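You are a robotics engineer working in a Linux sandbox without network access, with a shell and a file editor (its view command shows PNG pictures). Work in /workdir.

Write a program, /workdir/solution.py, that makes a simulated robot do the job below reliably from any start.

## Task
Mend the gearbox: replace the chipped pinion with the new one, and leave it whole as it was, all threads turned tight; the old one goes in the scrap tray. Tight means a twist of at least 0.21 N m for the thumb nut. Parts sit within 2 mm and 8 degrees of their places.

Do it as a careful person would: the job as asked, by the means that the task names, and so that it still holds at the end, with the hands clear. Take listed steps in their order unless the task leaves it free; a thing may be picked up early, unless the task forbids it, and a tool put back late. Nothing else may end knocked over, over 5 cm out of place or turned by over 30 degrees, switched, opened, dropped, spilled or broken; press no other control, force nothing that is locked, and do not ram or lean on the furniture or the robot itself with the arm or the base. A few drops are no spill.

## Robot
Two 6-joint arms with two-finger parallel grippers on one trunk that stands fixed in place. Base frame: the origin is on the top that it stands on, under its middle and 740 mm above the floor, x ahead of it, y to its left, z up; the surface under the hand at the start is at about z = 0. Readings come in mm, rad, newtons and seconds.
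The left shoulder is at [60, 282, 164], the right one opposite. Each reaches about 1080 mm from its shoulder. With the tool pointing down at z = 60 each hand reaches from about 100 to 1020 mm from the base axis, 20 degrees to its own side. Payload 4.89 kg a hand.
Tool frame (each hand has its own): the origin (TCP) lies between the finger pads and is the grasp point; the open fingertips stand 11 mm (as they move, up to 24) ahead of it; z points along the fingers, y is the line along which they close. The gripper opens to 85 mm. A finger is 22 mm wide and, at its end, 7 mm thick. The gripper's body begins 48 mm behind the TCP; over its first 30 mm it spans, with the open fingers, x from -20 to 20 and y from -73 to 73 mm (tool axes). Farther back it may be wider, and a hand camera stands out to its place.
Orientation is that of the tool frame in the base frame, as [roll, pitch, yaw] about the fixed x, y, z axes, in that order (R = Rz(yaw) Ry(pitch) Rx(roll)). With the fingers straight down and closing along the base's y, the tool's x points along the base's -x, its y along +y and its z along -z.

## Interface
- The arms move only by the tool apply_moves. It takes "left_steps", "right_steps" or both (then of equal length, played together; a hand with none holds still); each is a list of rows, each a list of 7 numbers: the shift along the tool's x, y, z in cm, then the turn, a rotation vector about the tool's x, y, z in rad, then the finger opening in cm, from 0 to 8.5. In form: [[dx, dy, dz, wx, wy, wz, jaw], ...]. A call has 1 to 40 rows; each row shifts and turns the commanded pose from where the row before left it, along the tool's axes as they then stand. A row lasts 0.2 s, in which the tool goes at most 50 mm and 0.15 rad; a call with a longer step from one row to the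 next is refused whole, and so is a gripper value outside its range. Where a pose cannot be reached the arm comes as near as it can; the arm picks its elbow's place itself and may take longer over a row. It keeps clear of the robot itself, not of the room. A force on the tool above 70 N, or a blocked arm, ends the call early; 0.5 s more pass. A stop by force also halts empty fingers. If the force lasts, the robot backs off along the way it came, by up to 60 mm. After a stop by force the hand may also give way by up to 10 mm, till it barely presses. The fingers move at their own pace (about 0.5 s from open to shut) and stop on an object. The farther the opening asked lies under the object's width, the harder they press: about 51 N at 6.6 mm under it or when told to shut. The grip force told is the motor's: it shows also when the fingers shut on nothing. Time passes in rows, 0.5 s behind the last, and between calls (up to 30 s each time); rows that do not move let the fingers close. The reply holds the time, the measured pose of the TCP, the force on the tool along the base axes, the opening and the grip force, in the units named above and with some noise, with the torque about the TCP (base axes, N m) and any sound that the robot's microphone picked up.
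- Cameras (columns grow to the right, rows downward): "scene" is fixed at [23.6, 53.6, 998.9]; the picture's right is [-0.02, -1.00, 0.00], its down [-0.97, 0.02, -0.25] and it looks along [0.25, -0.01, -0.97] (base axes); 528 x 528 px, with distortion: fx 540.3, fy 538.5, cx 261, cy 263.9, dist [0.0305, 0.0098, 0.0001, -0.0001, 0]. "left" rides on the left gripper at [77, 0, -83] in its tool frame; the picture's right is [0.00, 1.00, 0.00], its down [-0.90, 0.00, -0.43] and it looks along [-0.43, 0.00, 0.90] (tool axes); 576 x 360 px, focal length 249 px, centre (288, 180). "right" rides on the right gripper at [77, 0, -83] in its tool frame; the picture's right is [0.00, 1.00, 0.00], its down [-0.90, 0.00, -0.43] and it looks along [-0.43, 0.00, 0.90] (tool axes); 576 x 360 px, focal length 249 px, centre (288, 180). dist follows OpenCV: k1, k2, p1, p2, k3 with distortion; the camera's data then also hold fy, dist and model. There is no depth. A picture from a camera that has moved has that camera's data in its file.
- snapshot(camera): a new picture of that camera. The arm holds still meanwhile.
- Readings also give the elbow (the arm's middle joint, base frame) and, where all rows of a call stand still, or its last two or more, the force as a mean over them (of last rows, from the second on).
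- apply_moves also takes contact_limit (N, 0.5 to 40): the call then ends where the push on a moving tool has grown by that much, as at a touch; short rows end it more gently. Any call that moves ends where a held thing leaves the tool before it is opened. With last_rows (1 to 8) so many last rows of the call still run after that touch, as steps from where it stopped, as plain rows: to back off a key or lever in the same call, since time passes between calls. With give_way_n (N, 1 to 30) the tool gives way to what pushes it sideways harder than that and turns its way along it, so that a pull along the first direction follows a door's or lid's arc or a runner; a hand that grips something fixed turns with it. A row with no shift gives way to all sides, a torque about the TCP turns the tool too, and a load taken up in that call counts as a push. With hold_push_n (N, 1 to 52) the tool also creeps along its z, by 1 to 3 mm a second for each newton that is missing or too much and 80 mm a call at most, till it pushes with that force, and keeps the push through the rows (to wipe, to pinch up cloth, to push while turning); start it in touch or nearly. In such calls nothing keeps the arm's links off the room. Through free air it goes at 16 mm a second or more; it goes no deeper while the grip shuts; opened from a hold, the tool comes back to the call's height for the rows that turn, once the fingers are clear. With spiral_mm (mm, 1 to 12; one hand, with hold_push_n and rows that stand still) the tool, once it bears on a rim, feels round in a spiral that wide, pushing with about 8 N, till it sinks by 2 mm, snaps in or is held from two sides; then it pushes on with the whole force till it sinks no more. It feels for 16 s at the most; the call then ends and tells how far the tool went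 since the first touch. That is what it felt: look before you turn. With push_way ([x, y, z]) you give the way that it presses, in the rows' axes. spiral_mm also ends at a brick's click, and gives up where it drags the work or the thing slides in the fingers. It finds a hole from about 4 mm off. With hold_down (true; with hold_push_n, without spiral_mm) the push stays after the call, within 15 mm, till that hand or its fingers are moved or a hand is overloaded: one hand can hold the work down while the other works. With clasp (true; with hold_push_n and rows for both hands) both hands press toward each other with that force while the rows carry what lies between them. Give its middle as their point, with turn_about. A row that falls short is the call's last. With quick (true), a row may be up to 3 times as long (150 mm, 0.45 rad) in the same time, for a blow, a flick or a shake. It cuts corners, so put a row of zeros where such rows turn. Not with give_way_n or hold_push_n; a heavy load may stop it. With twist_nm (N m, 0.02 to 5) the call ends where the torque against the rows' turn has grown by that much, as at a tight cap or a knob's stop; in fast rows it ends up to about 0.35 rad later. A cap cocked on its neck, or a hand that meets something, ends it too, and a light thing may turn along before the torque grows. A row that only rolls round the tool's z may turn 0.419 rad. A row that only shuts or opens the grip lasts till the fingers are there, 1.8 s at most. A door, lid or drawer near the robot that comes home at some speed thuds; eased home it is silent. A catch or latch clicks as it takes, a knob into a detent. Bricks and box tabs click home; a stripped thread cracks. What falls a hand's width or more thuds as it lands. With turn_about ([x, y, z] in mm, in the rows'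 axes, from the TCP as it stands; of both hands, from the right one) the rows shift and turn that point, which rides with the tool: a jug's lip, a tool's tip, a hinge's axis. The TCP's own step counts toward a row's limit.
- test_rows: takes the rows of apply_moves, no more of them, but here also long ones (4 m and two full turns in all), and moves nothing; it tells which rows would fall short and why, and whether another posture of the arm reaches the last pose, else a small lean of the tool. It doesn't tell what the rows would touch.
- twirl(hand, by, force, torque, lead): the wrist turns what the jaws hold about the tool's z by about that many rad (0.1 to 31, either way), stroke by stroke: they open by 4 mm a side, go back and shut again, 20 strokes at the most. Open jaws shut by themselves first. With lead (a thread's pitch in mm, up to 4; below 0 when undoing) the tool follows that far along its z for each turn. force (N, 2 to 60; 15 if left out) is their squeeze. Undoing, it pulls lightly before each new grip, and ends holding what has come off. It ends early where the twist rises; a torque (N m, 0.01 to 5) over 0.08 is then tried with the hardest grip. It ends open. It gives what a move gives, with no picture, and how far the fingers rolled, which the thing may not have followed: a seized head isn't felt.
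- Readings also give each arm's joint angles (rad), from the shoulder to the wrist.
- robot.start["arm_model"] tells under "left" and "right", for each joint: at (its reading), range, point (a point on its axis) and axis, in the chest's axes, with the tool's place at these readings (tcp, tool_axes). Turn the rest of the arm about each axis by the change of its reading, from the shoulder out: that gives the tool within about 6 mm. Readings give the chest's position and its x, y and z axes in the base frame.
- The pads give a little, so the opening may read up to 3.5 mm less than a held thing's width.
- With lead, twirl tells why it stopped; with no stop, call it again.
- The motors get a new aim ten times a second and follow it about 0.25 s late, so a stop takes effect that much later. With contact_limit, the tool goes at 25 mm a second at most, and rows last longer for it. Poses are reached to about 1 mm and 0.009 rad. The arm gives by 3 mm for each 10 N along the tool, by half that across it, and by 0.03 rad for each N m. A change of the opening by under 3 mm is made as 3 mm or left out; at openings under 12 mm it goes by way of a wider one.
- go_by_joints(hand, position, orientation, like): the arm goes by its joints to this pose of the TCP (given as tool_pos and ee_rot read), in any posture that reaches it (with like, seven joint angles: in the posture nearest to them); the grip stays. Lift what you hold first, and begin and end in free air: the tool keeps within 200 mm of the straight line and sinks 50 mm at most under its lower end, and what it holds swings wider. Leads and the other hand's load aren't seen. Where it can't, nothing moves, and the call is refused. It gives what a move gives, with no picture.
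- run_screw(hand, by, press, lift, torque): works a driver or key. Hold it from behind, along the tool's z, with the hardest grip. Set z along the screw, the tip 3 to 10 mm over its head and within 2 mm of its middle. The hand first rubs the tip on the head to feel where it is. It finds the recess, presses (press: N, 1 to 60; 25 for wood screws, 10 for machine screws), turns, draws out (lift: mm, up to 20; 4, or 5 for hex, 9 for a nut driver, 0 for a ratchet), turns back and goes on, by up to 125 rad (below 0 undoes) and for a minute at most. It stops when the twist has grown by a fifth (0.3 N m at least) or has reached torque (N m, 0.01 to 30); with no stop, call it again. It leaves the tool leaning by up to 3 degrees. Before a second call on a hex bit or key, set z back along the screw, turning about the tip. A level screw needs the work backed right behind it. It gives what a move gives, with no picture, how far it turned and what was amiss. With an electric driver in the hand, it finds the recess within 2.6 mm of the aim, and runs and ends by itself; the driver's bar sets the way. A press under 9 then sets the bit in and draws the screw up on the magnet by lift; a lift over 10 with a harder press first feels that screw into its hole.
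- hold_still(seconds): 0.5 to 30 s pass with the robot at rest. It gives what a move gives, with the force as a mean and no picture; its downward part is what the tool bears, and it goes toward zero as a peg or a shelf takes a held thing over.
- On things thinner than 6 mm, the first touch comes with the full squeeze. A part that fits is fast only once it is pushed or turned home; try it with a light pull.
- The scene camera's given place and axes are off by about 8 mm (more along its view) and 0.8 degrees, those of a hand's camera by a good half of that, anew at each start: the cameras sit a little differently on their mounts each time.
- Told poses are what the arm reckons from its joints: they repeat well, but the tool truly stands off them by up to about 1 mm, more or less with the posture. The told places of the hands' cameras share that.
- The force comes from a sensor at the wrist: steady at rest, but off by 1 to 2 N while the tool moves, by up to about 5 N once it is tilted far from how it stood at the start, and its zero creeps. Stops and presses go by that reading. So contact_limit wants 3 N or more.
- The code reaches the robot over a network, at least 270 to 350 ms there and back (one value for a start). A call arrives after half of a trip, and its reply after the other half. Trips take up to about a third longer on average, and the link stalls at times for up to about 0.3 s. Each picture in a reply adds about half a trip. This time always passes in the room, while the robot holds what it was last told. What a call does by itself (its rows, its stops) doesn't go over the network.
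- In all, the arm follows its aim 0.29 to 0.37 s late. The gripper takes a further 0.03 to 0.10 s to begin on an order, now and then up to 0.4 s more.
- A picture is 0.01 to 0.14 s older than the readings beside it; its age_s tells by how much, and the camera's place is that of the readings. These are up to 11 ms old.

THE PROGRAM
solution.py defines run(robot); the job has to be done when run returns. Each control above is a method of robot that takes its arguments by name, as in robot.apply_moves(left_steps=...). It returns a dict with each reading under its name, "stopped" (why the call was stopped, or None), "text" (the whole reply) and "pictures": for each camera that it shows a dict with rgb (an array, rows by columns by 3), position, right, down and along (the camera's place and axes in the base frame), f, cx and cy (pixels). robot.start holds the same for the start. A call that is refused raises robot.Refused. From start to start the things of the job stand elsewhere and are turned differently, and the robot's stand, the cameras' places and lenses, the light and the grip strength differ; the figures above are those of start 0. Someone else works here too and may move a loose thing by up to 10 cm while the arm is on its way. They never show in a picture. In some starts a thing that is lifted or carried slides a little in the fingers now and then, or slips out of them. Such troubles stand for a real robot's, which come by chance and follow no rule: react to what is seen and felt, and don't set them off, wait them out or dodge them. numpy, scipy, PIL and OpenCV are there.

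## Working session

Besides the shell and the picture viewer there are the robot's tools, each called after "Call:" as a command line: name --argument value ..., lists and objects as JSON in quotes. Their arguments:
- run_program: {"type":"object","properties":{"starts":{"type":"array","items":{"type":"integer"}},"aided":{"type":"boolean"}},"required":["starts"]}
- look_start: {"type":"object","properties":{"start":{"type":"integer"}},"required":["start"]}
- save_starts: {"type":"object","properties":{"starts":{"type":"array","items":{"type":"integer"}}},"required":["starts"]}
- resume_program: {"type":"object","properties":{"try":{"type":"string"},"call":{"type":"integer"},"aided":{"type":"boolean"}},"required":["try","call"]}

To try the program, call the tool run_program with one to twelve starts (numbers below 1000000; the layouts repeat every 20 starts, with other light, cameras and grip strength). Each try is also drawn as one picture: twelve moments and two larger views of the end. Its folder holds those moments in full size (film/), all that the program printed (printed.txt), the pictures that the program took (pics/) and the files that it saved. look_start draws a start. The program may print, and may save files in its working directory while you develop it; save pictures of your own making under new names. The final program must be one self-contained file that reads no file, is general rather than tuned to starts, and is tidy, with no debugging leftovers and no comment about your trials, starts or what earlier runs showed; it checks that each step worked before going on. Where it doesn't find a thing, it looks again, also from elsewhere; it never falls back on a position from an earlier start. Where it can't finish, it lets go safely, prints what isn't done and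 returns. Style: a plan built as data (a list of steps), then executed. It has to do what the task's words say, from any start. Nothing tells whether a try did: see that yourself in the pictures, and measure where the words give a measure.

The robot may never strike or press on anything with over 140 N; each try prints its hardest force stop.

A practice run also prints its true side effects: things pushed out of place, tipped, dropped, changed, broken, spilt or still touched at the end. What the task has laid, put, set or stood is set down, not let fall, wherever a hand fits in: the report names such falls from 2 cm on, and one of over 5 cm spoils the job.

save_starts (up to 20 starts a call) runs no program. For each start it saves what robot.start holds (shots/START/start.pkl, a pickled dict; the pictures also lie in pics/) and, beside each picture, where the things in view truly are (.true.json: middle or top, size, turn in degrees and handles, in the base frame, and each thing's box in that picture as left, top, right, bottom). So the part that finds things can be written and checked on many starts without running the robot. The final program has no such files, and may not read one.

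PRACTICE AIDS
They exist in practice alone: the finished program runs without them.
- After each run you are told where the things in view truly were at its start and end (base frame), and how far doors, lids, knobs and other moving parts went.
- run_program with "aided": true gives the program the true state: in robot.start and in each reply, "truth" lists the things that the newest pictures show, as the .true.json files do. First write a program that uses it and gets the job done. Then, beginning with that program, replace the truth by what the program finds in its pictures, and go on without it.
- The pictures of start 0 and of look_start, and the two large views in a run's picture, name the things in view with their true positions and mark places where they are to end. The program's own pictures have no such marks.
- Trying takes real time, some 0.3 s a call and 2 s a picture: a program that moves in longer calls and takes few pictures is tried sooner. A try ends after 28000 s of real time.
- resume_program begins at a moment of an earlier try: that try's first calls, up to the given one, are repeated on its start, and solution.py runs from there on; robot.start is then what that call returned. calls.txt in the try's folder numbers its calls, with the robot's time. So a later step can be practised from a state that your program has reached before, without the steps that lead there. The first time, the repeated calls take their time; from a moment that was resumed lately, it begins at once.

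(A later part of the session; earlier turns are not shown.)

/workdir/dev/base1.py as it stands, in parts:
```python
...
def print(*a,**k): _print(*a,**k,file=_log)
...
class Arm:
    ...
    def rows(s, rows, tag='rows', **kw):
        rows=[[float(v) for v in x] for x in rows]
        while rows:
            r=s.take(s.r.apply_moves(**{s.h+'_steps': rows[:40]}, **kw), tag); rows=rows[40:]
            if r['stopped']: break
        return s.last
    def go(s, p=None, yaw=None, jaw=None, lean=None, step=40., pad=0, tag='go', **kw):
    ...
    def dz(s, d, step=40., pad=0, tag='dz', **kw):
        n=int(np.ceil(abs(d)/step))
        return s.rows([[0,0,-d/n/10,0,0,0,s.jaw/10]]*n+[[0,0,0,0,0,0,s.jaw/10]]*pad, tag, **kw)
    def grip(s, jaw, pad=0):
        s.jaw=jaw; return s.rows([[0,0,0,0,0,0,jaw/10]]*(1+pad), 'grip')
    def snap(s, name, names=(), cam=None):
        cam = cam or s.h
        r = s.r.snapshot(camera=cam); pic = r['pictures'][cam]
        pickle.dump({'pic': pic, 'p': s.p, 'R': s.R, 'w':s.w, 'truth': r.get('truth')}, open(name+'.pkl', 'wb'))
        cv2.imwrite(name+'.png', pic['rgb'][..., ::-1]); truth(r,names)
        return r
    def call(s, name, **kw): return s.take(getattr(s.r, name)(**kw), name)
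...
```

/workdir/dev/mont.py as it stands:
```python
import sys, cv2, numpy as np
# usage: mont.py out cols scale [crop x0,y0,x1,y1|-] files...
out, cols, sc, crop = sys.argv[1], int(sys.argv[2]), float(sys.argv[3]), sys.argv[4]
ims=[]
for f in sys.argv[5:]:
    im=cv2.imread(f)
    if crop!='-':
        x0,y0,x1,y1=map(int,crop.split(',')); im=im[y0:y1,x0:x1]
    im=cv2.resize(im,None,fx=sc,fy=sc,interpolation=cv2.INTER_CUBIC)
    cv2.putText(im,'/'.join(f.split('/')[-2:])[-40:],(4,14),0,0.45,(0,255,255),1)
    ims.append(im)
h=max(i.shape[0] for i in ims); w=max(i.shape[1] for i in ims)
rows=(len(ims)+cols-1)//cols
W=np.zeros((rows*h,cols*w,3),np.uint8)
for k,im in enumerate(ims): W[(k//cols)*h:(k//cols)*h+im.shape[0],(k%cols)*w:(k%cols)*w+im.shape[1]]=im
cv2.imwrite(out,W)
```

```bash
cd /workdir/runs/010_start3; python3 -c "
import pickle
for n in ['spider2_look','spider2_grip','spider2_over','bridge2_over','bridge2_in','nutA2_look','nutA2_pre','nutA2_grip']:
    d=pickle.load(open(n+'.pkl','rb'))
    print(n,d['p'],[(t['name'],t.get('centre',t.get('top')),t['yaw']) for t in d['truth'] if 'nut' in t['name']])
"
cat > /workdir/dev/e9.py <<'EOF'
def run(robot):
    a = Arm(robot, 'left')
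    G = np.array([300.,120,0])
    def pick(name,xy,z,yaw,w,zc=140,extra=12):
        a.go([a.p[0],a.p[1],zc]); a.go([xy[0],xy[1],zc],yaw,jaw=w+extra); a.go([xy[0],xy[1],z+30]); a.snap(name+'_look'); a.go([xy[0],xy[1],z],pad=1); a.snap(name+'_pre'); a.grip(w-8); a.snap(name+'_grip')
        a.go([a.p[0],a.p[1],zc],step=20)
    def over(name,xy,z,yaw):
        a.go([xy[0],xy[1],140],yaw,step=25); a.go([xy[0],xy[1],z],yaw,step=20); a.go([xy[0],xy[1],z],yaw,pad=1); a.snap(name+'_over',[name[:3]])
    pick('nutA2',[391,386],28,0,30)
    a.go(G+[0,95,140],0,step=25)
    y0=165-np.degrees(a.j[0])
    over('nutA2',G+[0,95,0],122,y0)
    a.dz(-20,step=1,contact_limit=3,tag='insert'); a.snap('nutA2_in',['nut'])
    a.dz(-1,pad=2)
    Z=[0,0,0,0,0,0]
    for k in range(4):
        a.rows([[0,0,0,0,0,0.419,2.2]]*3+[Z+[2.2]]*2,'turn'); a.snap('nt%d'%k,['nut'])
    a.dz(4,step=1.2,pad=2,tag='pull')
    a.snap('nutA2_pull',['nut'])
EOF
cd /workdir; cat dev/base1.py dev/e9.py > solution.py
```

```text
spider2_look [330.3 520.9  61.4] [('thumb nut', [330.0, 379.0, 11.0], -2.0), ('thumb nut', [331.0, 439.0, 11.0], 23.0)]
spider2_grip [329.8 520.2  30.9] [('thumb nut', [330.0, 379.0, 11.0], -2.0), ('thumb nut', [331.0, 439.0, 11.0], 23.0)]
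spider2_over [299.8 119.6 127.9] [('thumb nut', [330.0, 379.0, 11.0], -2.0), ('thumb nut', [331.0, 439.0, 11.0], 23.0)]
bridge2_over [300.8 119.8 120. ] [('thumb nut', [330.0, 379.0, 11.0], -2.0), ('thumb nut', [331.0, 439.0, 11.0], 23.0)]
bridge2_in [300.3 119.5  89.8] [('thumb nut', [330.0, 379.0, 11.0], -2.0), ('thumb nut', [331.0, 439.0, 11.0], 23.0)]
nutA2_look [330.  379.3  59.1] [('thumb nut', [391.0, 386.0, 11.0], 0.0), ('thumb nut', [331.0, 439.0, 11.0], 23.0)]
nutA2_pre [330.6 379.4  27.8] [('thumb nut', [391.0, 386.0, 11.0], 0.0), ('thumb nut', [331.0, 439.0, 11.0], 23.0)]
nutA2_grip [330.5 379.4  27.8] [('thumb nut', [391.0, 386.0, 11.0], 0.0), ('thumb nut', [331.0, 439.0, 11.0], 23.0)]
```

Call:
resume_program --try "010_start3" --call 307 --aided true

```text
start 3: the program ran to its end; ended at 593 s after 27 calls; force stops 0; side effects: gear nut is still touched; picture: runs/011_start3/film.png
truly, at the start (base frame, mm): ring gear middle [300.0, 120.0, 25.0], turned -90.0 degrees; sun gear middle [300.0, 120.0, 49.0], turned -90.0 degrees; pinion middle [206.0, -92.0, 14.0], turned 23.0 degrees; pinion middle [338.0, 120.0, 30.0], turned 10.0 degrees; pinion middle [281.0, 152.0, 30.0], turned 130.0 degrees; pin spider middle [309.0, 120.0, 54.0], turned -90.0 degrees; bearing bridge middle [300.0, 120.0, 71.0], turned -90.0 degrees; thumb nut middle [300.0, 215.0, 87.0], turned -90.0 degrees; thumb nut middle [300.0, 25.0, 87.0], turned -90.0 degrees; drive knob middle [300.0, 120.0, 94.0], turned -90.0 degrees; chipped pinion middle [281.0, 87.0, 30.0], turned -110.0 degrees; scrap tray top [336.0, -195.0, 4.0], turned -39.0 degrees; gearbox leaflet middle [552.0, 24.0, 133.0], turned -93.0 degrees; circlip carton middle [710.0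, -210.0, 30.0], turned -86.0 degrees; scrap tray middle [336.0, -195.0, 15.0], turned -39.0 degrees; grease carton middle [710.0, -325.0, 26.0], turned -91.0 degrees
truly, at the end (base frame, mm): ring gear middle [300.0, 120.0, 25.0], turned -90.0 degrees; sun gear middle [300.0, 120.0, 49.0], turned -90.0 degrees; pinion middle [281.0, 87.0, 30.0], turned 88.0 degrees; pinion middle [338.0, 120.0, 30.0], turned 10.0 degrees; pinion middle [281.0, 152.0, 30.0], turned 130.0 degrees; pin spider middle [310.0, 120.0, 54.0], turned -90.0 degrees; bearing bridge middle [300.0, 120.0, 71.0], turned -90.0 degrees; thumb nut middle [300.0, 215.0, 92.0], turned -141.0 degrees; drive knob middle [330.0, 311.0, 14.0], turned -91.0 degrees; chipped pinion middle [346.0, -195.0, 18.0], turned 170.0 degrees; scrap tray top [332.0, -191.0, 4.0], turned -39.0 degrees; gearbox leaflet middle [552.0, 24.0, 133.0], turned -93.0 degrees; scrap tray middle [332.0, -191.0, 15.0], turned -39.0 degrees
```

```bash
cd /workdir/runs/011*; grep -v "^go \|439" log.txt | cut -c1-150; tail -1 calls.txt
```

```text
grip       t561.6 p [391.2, 386.2, 28.5] yaw 0.1 lean [0.29 0.09] F [-0.37 -0.06  0.83] T [0.03, -0.05, 0.02] w 30.0 g 39.0
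             TRUE thumb nut [300.0, 214.0, 104.0] yaw 149.0 tilt 0 [93.0, 114.0]
insert     t577.9 p [299.9, 214.9, 111.2] yaw 149.4 lean [0.05 0.08] F [0.3 2.6 1.4] T [0.17, -0.06, 0.03] w 30.0 g 39.4
            ["stopped in row 13 (left hand): the force on the tool changed by as much as was asked; the commanded pose now lies on the row's line, as 
             TRUE thumb nut [300.0, 215.0, 93.0] yaw 147.0 tilt 0 [82.0, 104.0]
dz         t580.0 p [299.9, 214.9, 111.2] yaw 149.4 lean [0.05 0.08] F [0.48 2.57 1.54] T [0.17, -0.02, 0.03] w 30.0 g 39.9
turn       t582.0 p [299.9, 214.8, 110.9] yaw 77.7 lean [0.14 0.2 ] F [2.2  3.94 3.29] T [0.17, 0.02, 0.07] w 30.0 g 39.4
             TRUE thumb nut [300.0, 215.0, 93.0] yaw 76.0 tilt 0 [82.0, 103.0]
turn       t584.4 p [299.9, 214.9, 110.7] yaw 5.4 lean [0.28 0.12] F [2.75 2.94 0.13] T [0.34, -0.07, 0.04] w 30.0 g 39.2
             TRUE thumb nut [300.0, 215.0, 93.0] yaw 3.0 tilt 0 [82.0, 103.0]
turn       t586.9 p [300.1, 215.0, 110.4] yaw -66.4 lean [-0.02  0.11] F [0.82 3.81 0.6 ] T [0.04, 0.14, 0.06] w 30.0 g 39.0
             TRUE thumb nut [300.0, 215.0, 92.0] yaw -69.0 tilt 0 [82.0, 103.0]
turn       t589.3 p [300.1, 215.0, 110.1] yaw -138.4 lean [0.03 0.14] F [3.1  3.2  0.19] T [0.26, -0.03, 0.03] w 30.0 g 39.1
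             TRUE thumb nut [300.0, 215.0, 92.0] yaw -141.0 tilt 0 [82.0, 103.0]
pull       t592.0 p [300.1, 215.0, 110.2] yaw -138.4 lean [0.19 0.13] F [  6.45   2.04 -11.22] T [0.38, 0.03, 0.05] w 30.0 g 39.0
             TRUE thumb nut [300.0, 215.0, 92.0] yaw -141.0 tilt 0 [82.0, 103.0]
334 592.2 s snapshot
```

```bash
cat > /workdir/dev/e10.py <<'EOF'
def run(robot):
    a = Arm(robot, 'left')
    G = np.array([300.,120,0])
    Z=[0,0,0,0,0,0]
    a.dz(-3.5)
    for k in range(4):
        a.rows([Z+[4.0]]+[[0,0,0,0,0,-0.419,4.0]]*12+[[0,0,0.1,0,0,0,4.0]]+[Z+[2.2]],'return')
        a.rows([[0,0,0,0,0,0.419,2.2]]*12,'stroke',twist_nm=0.12); a.snap('s%d'%k,['nut'])
    for k in range(2):
        a.rows([Z+[4.0]]+[[0,0,0,0,0,-0.419,4.0]]*12+[[0,0,0.1,0,0,0,4.0]]+[Z+[2.2]],'return')
        r=a.rows([[0,0,0,0,0,0.125,2.2]]*40,'slow',twist_nm=0.08); a.snap('s%d'%k,['nut'])
        if r['stopped']: break
    for k in range(14):
        a.rows([[0,0,0,0,0,0.03,2.2]]+[Z+[2.2]]*2,'inc')
        if abs(a.last['left_wrist_torque'][2])>0.4: break
    a.snap('tight',['nut'])
EOF
cd /workdir; cat dev/base1.py dev/e10.py > solution.py
```

```text
(no output)
```

Call:
resume_program --try "011_start3" --call 334 --aided true

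```text
start 3: the program ran to its end; ended at 688 s after 32 calls; force stops 0; side effects: gear nut is still touched; picture: runs/012_start3/film.png
truly, at the start (base frame, mm): ring gear middle [300.0, 120.0, 25.0], turned -90.0 degrees; sun gear middle [300.0, 120.0, 49.0], turned -90.0 degrees; pinion middle [206.0, -92.0, 14.0], turned 23.0 degrees; pinion middle [338.0, 120.0, 30.0], turned 10.0 degrees; pinion middle [281.0, 152.0, 30.0], turned 130.0 degrees; pin spider middle [309.0, 120.0, 54.0], turned -90.0 degrees; bearing bridge middle [300.0, 120.0, 71.0], turned -90.0 degrees; thumb nut middle [300.0, 215.0, 87.0], turned -90.0 degrees; thumb nut middle [300.0, 25.0, 87.0], turned -90.0 degrees; drive knob middle [300.0, 120.0, 94.0], turned -90.0 degrees; chipped pinion middle [281.0, 87.0, 30.0], turned -110.0 degrees; scrap tray top [336.0, -195.0, 4.0], turned -39.0 degrees; gearbox leaflet middle [552.0, 24.0, 133.0], turned -93.0 degrees; circlip carton middle [710.0, -210.0, 30.0], turned -86.0 degrees; scrap tray middle [336.0, -195.0, 15.0], turned -39.0 degrees; grease carton middle [710.0, -325.0, 26.0], turned -91.0 degrees
truly, at the end (base frame, mm): ring gear middle [300.0, 120.0, 25.0], turned -90.0 degrees; sun gear middle [300.0, 120.0, 49.0], turned -90.0 degrees; pinion middle [281.0, 87.0, 30.0], turned 88.0 degrees; pinion middle [338.0, 120.0, 30.0], turned 10.0 degrees; pinion middle [281.0, 152.0, 30.0], turned 130.0 degrees; pin spider middle [310.0, 120.0, 54.0], turned -90.0 degrees; bearing bridge middle [300.0, 120.0, 71.0], turned -90.0 degrees; thumb nut middle [300.0, 215.0, 87.0], turned 65.0 degrees; thumb nut middle [331.0, 439.0, 11.0], turned 23.0 degrees; drive knob middle [330.0, 311.0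, 14.0], turned -91.0 degrees; chipped pinion middle [346.0, -195.0, 18.0], turned 170.0 degrees; scrap tray top [332.0, -191.0, 4.0], turned -39.0 degrees; gearbox leaflet middle [552.0, 24.0, 133.0], turned -93.0 degrees; scrap tray middle [332.0, -191.0, 15.0], turned -39.0 degrees
```

```bash
cd /workdir/runs/012*; grep -v "^go \|439" log.txt | sed 's/lean \[[^]]*\] //' | cut -c1-190; tail -1 calls.txt
```

```text
dz         t593.5 p [300.0, 215.0, 110.4] yaw -138.4 F [ 3.2  3.2 -2.6] T [0.23, -0.15, 0.02] w 30.0 g 39.0
return     t598.9 p [300.1, 215.0, 110.1] yaw 149.8 F [2.6 3.8 0.6] T [0.07, -0.05, -0.01] w 29.6 g 38.6
stroke     t602.6 p [300.0, 215.2, 109.3] yaw -138.4 F [3.3 3.3 0.6] T [0.13, -0.04, 0.06] w 29.6 g 39.4
             TRUE thumb nut [300.0, 215.0, 91.0] yaw -69.0 tilt 0 [80.0, 102.0]
return     t608.2 p [300.1, 215.1, 109.3] yaw 149.5 F [2.8 3.7 0.6] T [0.13, -0.17, 0.01] w 29.6 g 38.7
stroke     t612.4 p [300.3, 215.0, 108.1] yaw -138.2 F [4.  3.9 0.6] T [0.03, -0.02, 0.05] w 29.6 g 39.0
             TRUE thumb nut [300.0, 215.0, 90.0] yaw 3.0 tilt 0 [79.0, 101.0]
return     t618.7 p [300.1, 215.1, 108.0] yaw 149.7 F [-0.8  3.3  1.2] T [0.15, -0.04, 0.0] w 30.0 g 39.2
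stroke     t622.5 p [300.0, 215.1, 107.1] yaw -138.5 F [ 0.  -0.4  0.1] T [0.1, -0.08, 0.05] w 30.0 g 39.1
             TRUE thumb nut [300.0, 215.0, 89.0] yaw 75.0 tilt 0 [79.0, 100.0]
return     t628.4 p [299.8, 215.3, 107.3] yaw 149.5 F [-0.5  3.6  1. ] T [0.13, 0.0, 0.0] w 28.9 g 38.9
stroke     t633.1 p [299.8, 214.8, 106.2] yaw -138.6 F [ 1.5 -0.4 -0.7] T [0.15, 0.13, 0.02] w 28.9 g 39.3
             TRUE thumb nut [300.0, 215.0, 88.0] yaw 146.0 tilt 0 [78.0, 99.0]
return     t639.5 p [300.1, 215.2, 107.2] yaw 149.4 F [-0.2  4.4  1.2] T [0.0, 0.03, 0.0] w 30.0 g 39.0
slow       t654.3 p [300.0, 215.1, 106.2] yaw -137.0 F [-1.1  4.1  0.3] T [0.11, -0.07, 0.04] w 30.0 g 39.0
             TRUE thumb nut [300.0, 215.0, 87.0] yaw -140.0 tilt 0 [77.0, 98.0]
return     t660.6 p [300.2, 215.1, 106.3] yaw 151.2 F [2.9 3.1 0.6] T [0.28, -0.03, 0.0] w 29.6 g 39.0
slow       t667.0 p [299.6, 215.1, 105.8] yaw 8.0 F [-3.8  1.9  4.3] T [-0.07, -0.13, -0.05] w 29.2 g 38.3
            ['stopped in row 22 (left hand): the torque grew by the amount asked; the commanded pose is now the measured one']
             TRUE thumb nut [300.0, 215.0, 87.0] yaw 81.0 tilt 0 [76.0, 97.0]
inc        t669.2 p [299.6, 215.1, 105.8] yaw 7.1 F [-1.25 -0.15  1.52] T [0.4, 0.01, -0.07] w 29.2 g 38.2
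inc        t670.8 p [299.6, 215.1, 105.8] yaw 5.6 F [-0.41 -0.11  1.31] T [0.4, 0.14, -0.1] w 29.2 g 38.1
inc        t672.5 p [299.6, 215.2, 105.7] yaw 3.5 F [-0.57 -0.1   1.19] T [-0.41, -0.17, 0.09] w 29.2 g 37.6
inc        t675.0 p [299.8, 215.2, 105.6] yaw 2.0 F [-0.96 -0.18  1.38] T [0.04, -0.19, 0.22] w 29.2 g 38.5
inc        t676.5 p [299.7, 215.2, 105.5] yaw 0.5 F [-0.73 -0.18  3.75] T [0.19, 0.06, -0.03] w 29.2 g 37.6
inc        t678.1 p [299.7, 215.2, 105.4] yaw -1.1 F [-0.49 -0.31  3.97] T [-0.28, 0.01, -0.09] w 29.2 g 37.6
inc        t679.7 p [299.6, 215.2, 105.3] yaw -3.2 F [ 0.11 -0.65  1.24] T [0.07, 0.03, -0.17] w 28.9 g 37.8
inc        t681.2 p [299.6, 215.2, 105.2] yaw -4.7 F [-0.37 -0.6   0.98] T [-0.27, 0.03, -0.09] w 28.9 g 38.3
inc        t682.8 p [299.6, 215.3, 105.1] yaw -6.3 F [-0.5  -0.45  0.81] T [-0.33, -0.02, 0.23] w 28.9 g 38.2
inc        t684.4 p [299.5, 215.4, 104.9] yaw -8.0 F [-0.56 -0.38  1.06] T [-0.42, 0.01, 0.34] w 28.9 g 37.9
inc        t686.0 p [299.5, 215.4, 104.8] yaw -9.6 F [-0.5  -0.46  0.96] T [-0.47, 0.1, -0.05] w 28.9 g 38.2
inc        t687.5 p [299.5, 215.4, 104.7] yaw -11.4 F [-0.53 -0.61  0.77] T [-0.2, -0.01, 0.47] w 29.2 g 37.5
             TRUE thumb nut [300.0, 215.0, 87.0] yaw 65.0 tilt 0 [76.0, 97.0]
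366 687.8 s snapshot
```

```bash
cat > /workdir/dev/e11.py <<'EOF'
def run(robot):
    a = Arm(robot, 'left')
    Z=[0,0,0,0,0,0]
    def sample(n=6):
        T=[]
        for i in range(n):
            r=robot.hold_still(seconds=0.5); T.append(r['left_wrist_torque'][2])
            if 'heard' in r['text']: print(r['text'].split('\n')[-1])
        print('   Tz',T,'mean %.2f'%np.mean(T), 'j7',r['left_joint angles'][6], r['left_tool_pos'])
    sample()
    for k in range(12):
        a.rows([[0,0,0,0,0,0.04,2.2]]*2,'inc'); sample(5)
        if k%3==2: a.snap('t',['nut'])
    a.grip(42); sample(3)
    a.snap('tight',['nut'])
EOF
cd /workdir; cat dev/base1.py dev/e11.py > solution.py
```

```text
(no output)
```

Call:
resume_program --try "012_start3" --call 366 --aided true

```text
start 3: the program ran to its end; ended at 804 s after 87 calls; force stops 0; side effects: none; picture: runs/013_start3/film.png
truly, at the start (base frame, mm): ring gear middle [300.0, 120.0, 25.0], turned -90.0 degrees; sun gear middle [300.0, 120.0, 49.0], turned -90.0 degrees; pinion middle [206.0, -92.0, 14.0], turned 23.0 degrees; pinion middle [338.0, 120.0, 30.0], turned 10.0 degrees; pinion middle [281.0, 152.0, 30.0], turned 130.0 degrees; pin spider middle [309.0, 120.0, 54.0], turned -90.0 degrees; bearing bridge middle [300.0, 120.0, 71.0], turned -90.0 degrees; thumb nut middle [300.0, 215.0, 87.0], turned -90.0 degrees; thumb nut middle [300.0, 25.0, 87.0], turned -90.0 degrees; drive knob middle [300.0, 120.0, 94.0], turned -90.0 degrees; chipped pinion middle [281.0, 87.0, 30.0], turned -110.0 degrees; scrap tray top [336.0, -195.0, 4.0], turned -39.0 degrees; gearbox leaflet middle [552.0, 24.0, 133.0], turned -93.0 degrees; circlip carton middle [710.0, -210.0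, 30.0], turned -86.0 degrees; scrap tray middle [336.0, -195.0, 15.0], turned -39.0 degrees; grease carton middle [710.0, -325.0, 26.0], turned -91.0 degrees
truly, at the end (base frame, mm): ring gear middle [300.0, 120.0, 25.0], turned -90.0 degrees; sun gear middle [300.0, 120.0, 49.0], turned -90.0 degrees; pinion middle [281.0, 87.0, 30.0], turned 88.0 degrees; pinion middle [338.0, 120.0, 30.0], turned 10.0 degrees; pinion middle [281.0, 152.0, 30.0], turned 130.0 degrees; pin spider middle [310.0, 120.0, 54.0], turned -90.0 degrees; bearing bridge middle [300.0, 120.0, 71.0], turned -90.0 degrees; thumb nut middle [300.0, 215.0, 87.0], turned 53.0 degrees; drive knob middle [330.0, 311.0, 14.0], turned -91.0 degrees; chipped pinion middle [346.0, -195.0, 18.0], turned 170.0 degrees; scrap tray top [332.0, -191.0, 4.0], turned -39.0 degrees; gearbox leaflet middle [552.0, 24.0, 133.0], turned -93.0 degrees; scrap tray middle [332.0, -191.0, 15.0], turned -39.0 degrees
```

```bash
cd /workdir/runs/013*; grep -v "^go \|439" log.txt | sed 's/lean \[[^]]*\] //' | cut -c1-190; tail -1 calls.txt
```

```text
   Tz [-0.2, -0.03, 0.41, -0.18, 0.45, 0.18] mean 0.10 j7 0.068 [299.2, 215.2, 104.2]
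inc        t697.6 p [299.4, 215.3, 104.0] yaw -15.5 F [ 0.1 -1.4  0.5] T [0.32, -0.13, 0.46] w 29.2 g 37.4
   Tz [0.12, 0.23, -0.15, 0.45, 0.14] mean 0.16 j7 -0.01 [299.3, 215.4, 103.8]
inc        t705.7 p [299.6, 215.4, 103.7] yaw -19.6 F [-3.5 -0.7  0.4] T [-0.1, 0.2, 0.55] w 29.2 g 37.4
   Tz [-0.1, 0.49, 0.18, -0.1, 0.05] mean 0.10 j7 -0.087 [299.6, 215.4, 103.6]
inc        t714.6 p [299.6, 215.4, 103.6] yaw -25.0 F [ 0.  -0.9 -0.3] T [-0.12, -0.06, 0.09] w 29.2 g 37.6
   Tz [0.05, 0.25, -0.19, -0.08, 0.59] mean 0.12 j7 -0.171 [299.6, 215.4, 103.9]
             TRUE thumb nut [300.0, 215.0, 87.0] yaw 54.0 tilt 0 [76.0, 97.0]
inc        t723.1 p [299.5, 215.6, 103.8] yaw -29.3 F [-0.2 -1.3 -0.7] T [0.24, -0.14, 0.51] w 29.6 g 39.5
   Tz [0.19, 0.42, 0.45, 0.19, 0.36] mean 0.32 j7 -0.257 [299.4, 215.6, 103.6]
inc        t732.2 p [299.8, 215.5, 103.6] yaw -34.5 F [ 0.2  0.  -2.3] T [-0.13, 0.07, 0.42] w 30.0 g 39.2
   Tz [0.48, 0.06, 0.38, -0.21, 0.38] mean 0.22 j7 -0.339 [299.7, 215.5, 103.8]
inc        t740.1 p [299.6, 215.7, 103.8] yaw -38.5 F [-0.9 -0.2 -3.4] T [0.07, -0.1, 0.39] w 30.0 g 39.4
   Tz [0.04, -0.04, -0.33, -0.27, -0.43] mean -0.21 j7 -0.421 [299.6, 215.7, 103.8]
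             TRUE thumb nut [300.0, 215.0, 87.0] yaw 54.0 tilt 0 [76.0, 97.0]
inc        t748.8 p [299.8, 215.5, 103.9] yaw -43.2 F [ 0.3 -0.5 -2.9] T [0.21, -0.15, 0.3] w 29.6 g 38.4
   Tz [-0.07, -0.16, 0.11, -0.26, 0.1] mean -0.06 j7 -0.503 [299.7, 215.7, 103.8]
inc        t756.7 p [299.8, 215.6, 104.1] yaw -48.0 F [-0.1 -0.8 -3. ] T [-0.02, -0.12, 0.34] w 29.2 g 37.0
   Tz [0.14, -0.54, -0.38, -0.4, -0.06] mean -0.25 j7 -0.583 [299.7, 215.6, 104.5]
inc        t764.8 p [299.7, 215.7, 104.5] yaw -51.9 F [-1.1  3.4  0.2] T [0.01, -0.11, 0.6] w 28.9 g 36.9
   Tz [0.06, 0.0, 0.52, 0.42, 0.29] mean 0.26 j7 -0.653 [299.9, 215.7, 104.9]
             TRUE thumb nut [300.0, 215.0, 87.0] yaw 54.0 tilt 0 [76.0, 97.0]
inc        t773.2 p [299.8, 215.9, 105.1] yaw -56.2 F [-0.7 -0.3  0.2] T [0.08, 0.06, 0.67] w 29.6 g 38.9
   Tz [0.41, 0.09, 0.04, 0.0, 0.34] mean 0.18 j7 -0.731 [299.8, 216.0, 105.1]
inc        t781.2 p [300.1, 215.3, 105.1] yaw -61.0 F [0.6 2.4 0. ] T [-0.03, -0.08, 0.58] w 29.6 g 40.2
   Tz [0.36, 0.42, 0.22, 0.32, -0.09] mean 0.25 j7 -0.813 [300.1, 215.1, 105.4]
inc        t790.1 p [300.1, 215.3, 105.5] yaw -66.4 F [ 0.2 -0.2  0.6] T [0.06, -0.17, 0.4] w 30.0 g 39.8
   Tz [0.15, 0.11, -0.18, 0.32, 0.0] mean 0.08 j7 -0.897 [300.1, 215.4, 105.3]
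             TRUE thumb nut [300.0, 215.0, 87.0] yaw 53.0 tilt 0 [76.0, 97.0]
grip       t799.5 p [300.1, 215.4, 105.3] yaw -66.7 F [-0.41  0.15  0.37] T [-0.01, -0.07, 0.02] w 41.6 g 0.1
   Tz [0.02, 0.02, 0.02] mean 0.02 j7 -0.897 [300.1, 215.4, 105.3]
             TRUE thumb nut [300.0, 215.0, 87.0] yaw 53.0 tilt 0 [76.0, 97.0]
453 803.8 s snapshot
```

```bash
cat > /workdir/dev/e12.py <<'EOF'
def run(robot):
    a = Arm(robot, 'left'); b = Arm(robot, 'right')
    G = np.array([t['centre'] for t in robot.start['truth'] if t['name']=='ring gear'][0]); G[2]=0
    b.go([b.p[0],b.p[1],480]); b.go([330,-160,680])
    a.go([400,250,330]); a.go(G+[0,95,150],0,jaw=44)
    Z=[0,0,0,0,0,0]
    a.go(G+[0,95,103],pad=1); a.grip(22)
    for t in (0.1,0.2):
        a.rows([[0,0,0,0,0,-0.02,2.2]]*12,'undo',twist_nm=t); a.snap('t',['nut'])
    a.rows([[0,0,0,0,0,-0.2,2.2]]*6,'undo'); a.snap('t',['nut'])
    a.call('twirl',hand='left',by=3,force=30,torque=0.3,lead=1.25); a.snap('t',['nut'])
    a.call('twirl',hand='left',by=3,force=60,torque=0.45,lead=1.25); a.snap('t',['nut'])
    a.grip(0)
    a.rows([[0,0,0,0,0,0.05,0]]*20,'force'); a.snap('t',['nut'])
    a.grip(44)
    a.go(G+[0,95,150],0,jaw=44); a.go(G+[0,-95,150],0,jaw=44); a.go(G+[0,-95,103],pad=1); a.grip(22)
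    a.rows([[0,0,0,0,0,-0.2,2.2]]*6,'undo'); a.snap('t',['nut'])
    for t in (0.1,0.2,0.3,0.3,0.4):
        a.rows([[0,0,0,0,0,0.04,2.2]]*40,'tight%.1f'%t,twist_nm=t); a.grip(40); a.grip(22); a.snap('t',['nut'])
EOF
cd /workdir; cat dev/base1.py dev/e12.py > solution.py
```

```text
(no output)
```

Call:
run_program --starts '[0,4,7]' --aided true

```text
start 0: the program ran to its end; ended at 107 s after 46 calls; force stops 0; side effects: gear nut is still touched; picture: runs/014_start0/film.png
truly, at the start (base frame, mm): ring gear middle [300.0, 120.0, 25.0], turned -90.0 degrees; sun gear middle [300.0, 120.0, 49.0], turned -90.0 degrees; pinion middle [313.0, -100.0, 14.0], turned 110.0 degrees; pinion middle [338.0, 120.0, 30.0], turned 10.0 degrees; pinion middle [281.0, 152.0, 30.0], turned 130.0 degrees; pin spider middle [309.0, 120.0, 54.0], turned -90.0 degrees; bearing bridge middle [300.0, 120.0, 71.0], turned -90.0 degrees; thumb nut middle [300.0, 215.0, 87.0], turned -90.0 degrees; thumb nut middle [300.0, 25.0, 87.0], turned -90.0 degrees; drive knob middle [300.0, 120.0, 94.0], turned -90.0 degrees; chipped pinion middle [281.0, 88.0, 30.0], turned -110.0 degrees; scrap tray top [177.0, -96.0, 4.0], turned -125.0 degrees; gearbox leaflet middle [585.0, 116.0, 133.0], turned -77.0 degrees; shim carton middle [710.0, 450.0, 22.0], turned -96.0 degrees; circlip carton middle [710.0, -210.0, 30.0], turned -86.0 degrees; seal carton middle [710.0, 565.0, 26.0], turned -91.0 degrees
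truly, at the end (base frame, mm): ring gear middle [300.0, 120.0, 25.0], turned -90.0 degrees; sun gear middle [300.0, 120.0, 49.0], turned -90.0 degrees; pinion middle [313.0, -100.0, 14.0], turned 110.0 degrees; pinion middle [338.0, 120.0, 30.0], turned 10.0 degrees; pinion middle [281.0, 152.0, 30.0], turned 130.0 degrees; pin spider middle [309.0, 120.0, 54.0], turned -90.0 degrees; bearing bridge middle [300.0, 120.0, 71.0], turned -90.0 degrees; thumb nut middle [300.0, 215.0, 86.0], turned -118.0 degrees; thumb nut middle [300.0, 25.0, 87.0], turned -106.0 degrees; drive knob middle [300.0, 120.0, 94.0], turned -90.0 degrees; chipped pinion middle [281.0, 88.0, 30.0], turned -110.0 degrees; scrap tray top [177.0, -96.0, 4.0], turned -125.0 degrees; scrap tray middle [177.0, -96.0, 15.0], turned -125.0 degrees; gearbox leaflet middle [585.0, 116.0, 133.0], turned -77.0 degrees

start 4: the program ran to its end; ended at 105 s after 46 calls; force stops 0; side effects: gear nut is still touched; picture: runs/014_start4/film.png
truly, at the start (base frame, mm): ring gear middle [300.0, 120.0, 25.0], turned -90.0 degrees; sun gear middle [300.0, 120.0, 49.0], turned -90.0 degrees; pinion middle [225.0, -59.0, 14.0], turned 123.0 degrees; pinion middle [338.0, 120.0, 30.0], turned 10.0 degrees; pinion middle [281.0, 152.0, 30.0], turned 130.0 degrees; pin spider middle [309.0, 120.0, 54.0], turned -90.0 degrees; bearing bridge middle [300.0, 120.0, 71.0], turned -90.0 degrees; thumb nut middle [300.0, 215.0, 87.0], turned -90.0 degrees; thumb nut middle [300.0, 25.0, 87.0], turned -90.0 degrees; drive knob middle [300.0, 120.0, 94.0], turned -90.0 degrees; chipped pinion middle [281.0, 88.0, 30.0], turned -110.0 degrees; scrap tray top [271.0, -173.0, 4.0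], turned 86.0 degrees; gearbox leaflet middle [611.0, 109.0, 133.0], turned -103.0 degrees; circlip carton middle [710.0, -210.0, 30.0], turned -86.0 degrees; shim carton middle [710.0, 450.0, 22.0], turned -96.0 degrees; grease carton middle [710.0, -325.0, 26.0], turned -91.0 degrees
truly, at the end (base frame, mm): ring gear middle [300.0, 120.0, 25.0], turned -90.0 degrees; sun gear middle [300.0, 120.0, 49.0], turned -90.0 degrees; pinion middle [225.0, -59.0, 14.0], turned 123.0 degrees; pinion middle [338.0, 120.0, 30.0], turned 10.0 degrees; pinion middle [281.0, 152.0, 30.0], turned 130.0 degrees; pin spider middle [309.0, 120.0, 54.0], turned -90.0 degrees; bearing bridge middle [300.0, 120.0, 71.0], turned -90.0 degrees; thumb nut middle [300.0, 215.0, 86.0], turned -118.0 degrees; thumb nut middle [300.0, 25.0, 87.0], turned -103.0 degrees; drive knob middle [300.0, 120.0, 94.0], turned -90.0 degrees; chipped pinion middle [281.0, 88.0, 30.0], turned -110.0 degrees; scrap tray top [271.0, -173.0, 4.0], turned 86.0 degrees; scrap tray middle [271.0, -173.0, 15.0], turned 86.0 degrees; gearbox leaflet middle [611.0, 109.0, 133.0], turned -103.0 degrees

start 7: the program ran to its end; ended at 105 s after 46 calls; force stops 0; side effects: gear nut is still touched; picture: runs/014_start7/film.png
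truly, at the start (base frame, mm): ring gear middle [300.0, 120.0, 25.0], turned -90.0 degrees; pinion middle [137.0, -100.0, 14.0], turned -140.0 degrees; pinion middle [338.0, 120.0, 30.0], turned 10.0 degrees; pinion middle [281.0, 152.0, 30.0], turned 130.0 degrees; pin spider middle [309.0, 120.0, 54.0], turned -90.0 degrees; bearing bridge middle [300.0, 120.0, 71.0], turned -90.0 degrees; thumb nut middle [300.0, 215.0, 87.0], turned -90.0 degrees; thumb nut middle [300.0, 25.0, 87.0], turned -90.0 degrees; drive knob middle [300.0, 120.0, 94.0], turned -90.0 degrees; chipped pinion middle [281.0, 88.0, 30.0], turned -110.0 degrees; scrap tray top [356.0, -158.0, 4.0], turned -67.0 degrees; gearbox leaflet middle [606.0, 159.0, 133.0], turned -103.0 degrees; circlip carton middle [710.0, -210.0, 30.0], turned -86.0 degrees; scrap tray middle [356.0, -158.0, 15.0], turned -67.0 degrees; grease carton middle [710.0, -325.0, 26.0], turned -91.0 degrees; shim carton middle [710.0, 450.0, 22.0], turned -96.0 degrees
truly, at the end (base frame, mm): ring gear middle [300.0, 120.0, 25.0], turned -90.0 degrees; sun gear middle [300.0, 120.0, 49.0], turned -90.0 degrees; pinion middle [137.0, -100.0, 14.0], turned -140.0 degrees; pinion middle [338.0, 120.0, 30.0], turned 10.0 degrees; pinion middle [281.0, 152.0, 30.0], turned 130.0 degrees; pin spider middle [309.0, 120.0, 54.0], turned -90.0 degrees; bearing bridge middle [300.0, 120.0, 71.0], turned -90.0 degrees; thumb nut middle [300.0, 215.0, 86.0], turned -117.0 degrees; thumb nut middle [300.0, 25.0, 87.0], turned -107.0 degrees; drive knob middle [300.0, 120.0, 94.0], turned -90.0 degrees; chipped pinion middle [281.0, 88.0, 30.0], turned -110.0 degrees; scrap tray top [356.0, -158.0, 4.0], turned -67.0 degrees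; scrap tray middle [356.0, -158.0, 15.0], turned -67.0 degrees; gearbox leaflet middle [606.0, 159.0, 133.0], turned -103.0 degrees
```

```bash
cd /workdir/runs/; for d in 014*; do echo $d; grep -v "^go \|^grip" $d/log.txt | sed 's/lean \[[^]]*\] //; s/F \[[^]]*\] //; s/p \[[^]]*\] //; s/ *TRUE thumb nut \[300.0, \([0-9]*\).*yaw \([-0-9.]*\).*/   nut\1 \2/; s/; the commanded.*//' | tr -s ' ' | tr '\n' ' ' | sed 's/\(undo\|twirl\|force\|tight\)/\n\1/g' | cut -c1-260; done
```

```text
014_start0

undo t14.3 yaw 13.9 T [0.03, -0.06, -0.01] w 30.0 g 49.4  nut215 -76.0  nut25 -90.0 
undo t18.1 yaw 27.4 T [-0.01, -0.2, -0.03] w 30.0 g 49.7  nut215 -63.0  nut25 -90.0 
undo t20.7 yaw 96.1 T [0.03, 0.19, 0.02] w 30.0 g 49.7  nut215 6.0  nut25 -90.0 
twirl t37.4 yaw 37.3 T [0.06, 0.01, 0.02] w 43.6 g 0.1  ['fingers rolled: 1.798', 'strokes: 3', 'stopped: the twist at the wrist rose to the torque asked for']  nut215 -99.0  nut25 -90.0 
twirl t51.1 yaw 27.1 T [0.04, 0.01, 0.01] w 43.6 g 0.0  ['fingers rolled: 0.0', 'strokes: 2', 'stopped: the twist at the wrist rose to the torque asked for']  nut215 -109.0  nut25 -90.0 
force t58.4 yaw -29.5 T [0.33, -0.05, 0.29] w 30.0 g 50.6  nut215 -118.0  nut25 -90.0 
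undo t69.5 yaw 68.5 T [0.06, 0.02, -0.01] w 30.0 g 49.8  nut215 -118.0  nut25 -21.0 
tight0.1 t78.8 yaw 3.5 T [-0.06, -0.12, -0.09] w 30.0 g 49.9  ['stopped in row 31 (left hand): the torque grew by the amount asked  nut215 -118.0  nut25 -86.0 
tight0.2 t85.1 yaw -1.5 T [0.27, 0.11, -0.07] w 30.0 g 49.4  ['stopped in row 3 (left hand): the torque grew by the amount asked  nut215 -118.0  nut25 -91.0 
tight0.3 t90.9 yaw -7.3 T [0.04, 0.17, -0.06] w 30.0 g 49.3  ['stopped in row 4 (left hand): the torque grew by the amount asked  nut215 -118.0  nut25 -97.0 
tight0.3 t96.3 yaw -11.9 T [0.15, 0.03, -0.13] w 30.0 g 49.3  ['stopped in row 3 (left hand): the torque grew by the amount asked  nut215 -118.0  nut25 -102.0 
tight0.4 t103.5 yaw -31.9 T [-0.16, 0.12, -0.29] w 28.8 g 45.4  ['stopped in row 10 (left hand): the torque grew by the amount asked  nut215 -118.0  nut25 -106.0 
014_start4

undo t15.9 yaw 13.5 T [0.16, 0.14, 0.01] w 29.9 g 22.1  nut215 -77.0  nut25 -90.0 
undo t19.8 yaw 27.3 T [0.04, 0.03, -0.04] w 29.9 g 22.6  nut215 -63.0  nut25 -90.0 
undo t22.4 yaw 96.6 T [0.13, 0.04, -0.03] w 29.9 g 22.5  nut215 6.0  nut25 -90.0 
twirl t39.0 yaw 38.5 T [0.05, 0.19, -0.01] w 44.7 g 0.2  ['fingers rolled: 1.85', 'strokes: 3', 'stopped: the twist at the wrist rose to the torque asked for']  nut215 -98.0  nut25 -90.0 
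twirl t53.1 yaw 29.7 T [0.04, 0.05, 0.0] w 44.1 g 0.1  ['fingers rolled: 0.14', 'strokes: 2', 'stopped: the twist at the wrist rose to the torque asked for']  nut215 -106.0  nut25 -90.0 
force t60.6 yaw -26.7 T [-0.19, 0.16, 0.45] w 29.9 g 36.5  nut215 -118.0  nut25 -90.0 
undo t71.4 yaw 68.7 T [-0.07, 0.09, 0.0] w 29.9 g 25.2  nut215 -118.0  nut25 -21.0 
tight0.1 t78.8 yaw 3.0 T [0.13, 0.15, -0.1] w 29.9 g 22.2  ['stopped in row 30 (left hand): the torque grew by the amount asked  nut215 -118.0  nut25 -87.0 
tight0.2 t84.4 yaw -5.6 T [-0.05, 0.13, -0.24] w 29.9 g 26.0  ['stopped in row 5 (left hand): the torque grew by the amount asked  nut215 -118.0  nut25 -95.0 
tight0.3 t89.1 yaw -9.0 T [0.03, 0.19, -0.28] w 29.9 g 25.7  ['stopped in row 3 (left hand): the torque grew by the amount asked  nut215 -118.0  nut25 -99.0 
tight0.3 t93.6 yaw -9.3 T [-0.01, 0.08, -0.27] w 29.9 g 26.1  ['stopped in row 3 (left hand): the torque grew by the amount asked  nut215 -118.0  nut25 -97.0 
tight0.4 t101.6 yaw -28.7 T [-0.3, 0.18, -0.08] w 28.7 g 19.5  ['stopped in row 10 (left hand): the torque grew by the amount asked  nut215 -118.0  nut25 -103.0 
014_start7

undo t12.3 yaw 0.5 T [0.09, -0.08, -0.05] w 29.9 g 36.0  ['stopped in row 3 (left hand): the torque grew by the amount asked  nut215 -90.0  nut25 -90.0 
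undo t16.6 yaw 14.1 T [-0.01, -0.16, -0.01] w 29.9 g 36.0  nut215 -76.0  nut25 -90.0 
undo t19.4 yaw 83.0 T [0.04, -0.36, -0.01] w 29.9 g 35.9  nut215 -7.0  nut25 -90.0 
twirl t35.0 yaw -21.6 T [-0.02, 0.05, 0.02] w 43.6 g 0.0  ['fingers rolled: 1.466', 'strokes: 3', 'stopped: the twist at the wrist rose to the torque asked for']  nut215 -98.0  nut25 -90.0 
twirl t50.1 yaw -42.0 T [-0.12, -0.11, 0.02] w 42.9 g 0.0  ['fingers rolled: 0.209', 'strokes: 2', 'stopped: the twist at the wrist rose to the torque asked for']  nut215 -115.0  nut25 -90.0 
force t57.0 yaw -98.7 T [-0.01, -0.26, 0.18] w 29.3 g 45.6  nut215 -117.0  nut25 -90.0 
undo t70.0 yaw 68.8 T [0.08, -0.02, -0.02] w 29.9 g 36.2  nut215 -117.0  nut25 -23.0 
tight0.1 t77.3 yaw 4.8 T [0.18, 0.04, -0.07] w 29.9 g 35.9  ['stopped in row 29 (left hand): the torque grew by the amount asked  nut215 -117.0  nut25 -87.0 
tight0.2 t82.3 yaw -0.0 T [0.07, 0.02, -0.16] w 29.9 g 35.9  ['stopped in row 3 (left hand): the torque grew by the amount asked  nut215 -117.0  nut25 -92.0 
tight0.3 t90.8 yaw -29.7 T [0.21, -0.09, -0.05] w 28.8 g 27.6  ['stopped in row 14 (left hand): the torque grew by the amount asked  nut215 -117.0  nut25 -104.0 
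tight0.3 t96.0 yaw -30.2 T [0.05, -0.02, -0.36] w 28.8 g 27.1  ['stopped in row 2 (left hand): the torque grew by the amount asked  nut215 -117.0  nut25 -105.0 
tight0.4 t101.6 yaw -33.9 T [-0.06, -0.05, -0.29] w 29.3 g 28.2  ['stopped in row 3 (left hand): the torque grew by the amount asked  nut215 -117.0  nut25 -107.0 
```

```bash
cd /workdir/runs; python3 /workdir/dev/mont.py /tmp/a.png 4 3.2 213,115,363,255 008_start0/cal1.png 008_start3/cal2.png 008_start4/cal3.png 008_start6/cal5.png 008_start0/nutA_set.png 008_start3/nutA_low.png 008_start4/bridge_set.png 008_start6/knob_set.png 009_start3/spider_set.png 009_start3/spider_low.png 009_start3/new_look.png 009_start3/newtop0.png
```

```text
(no output)
```

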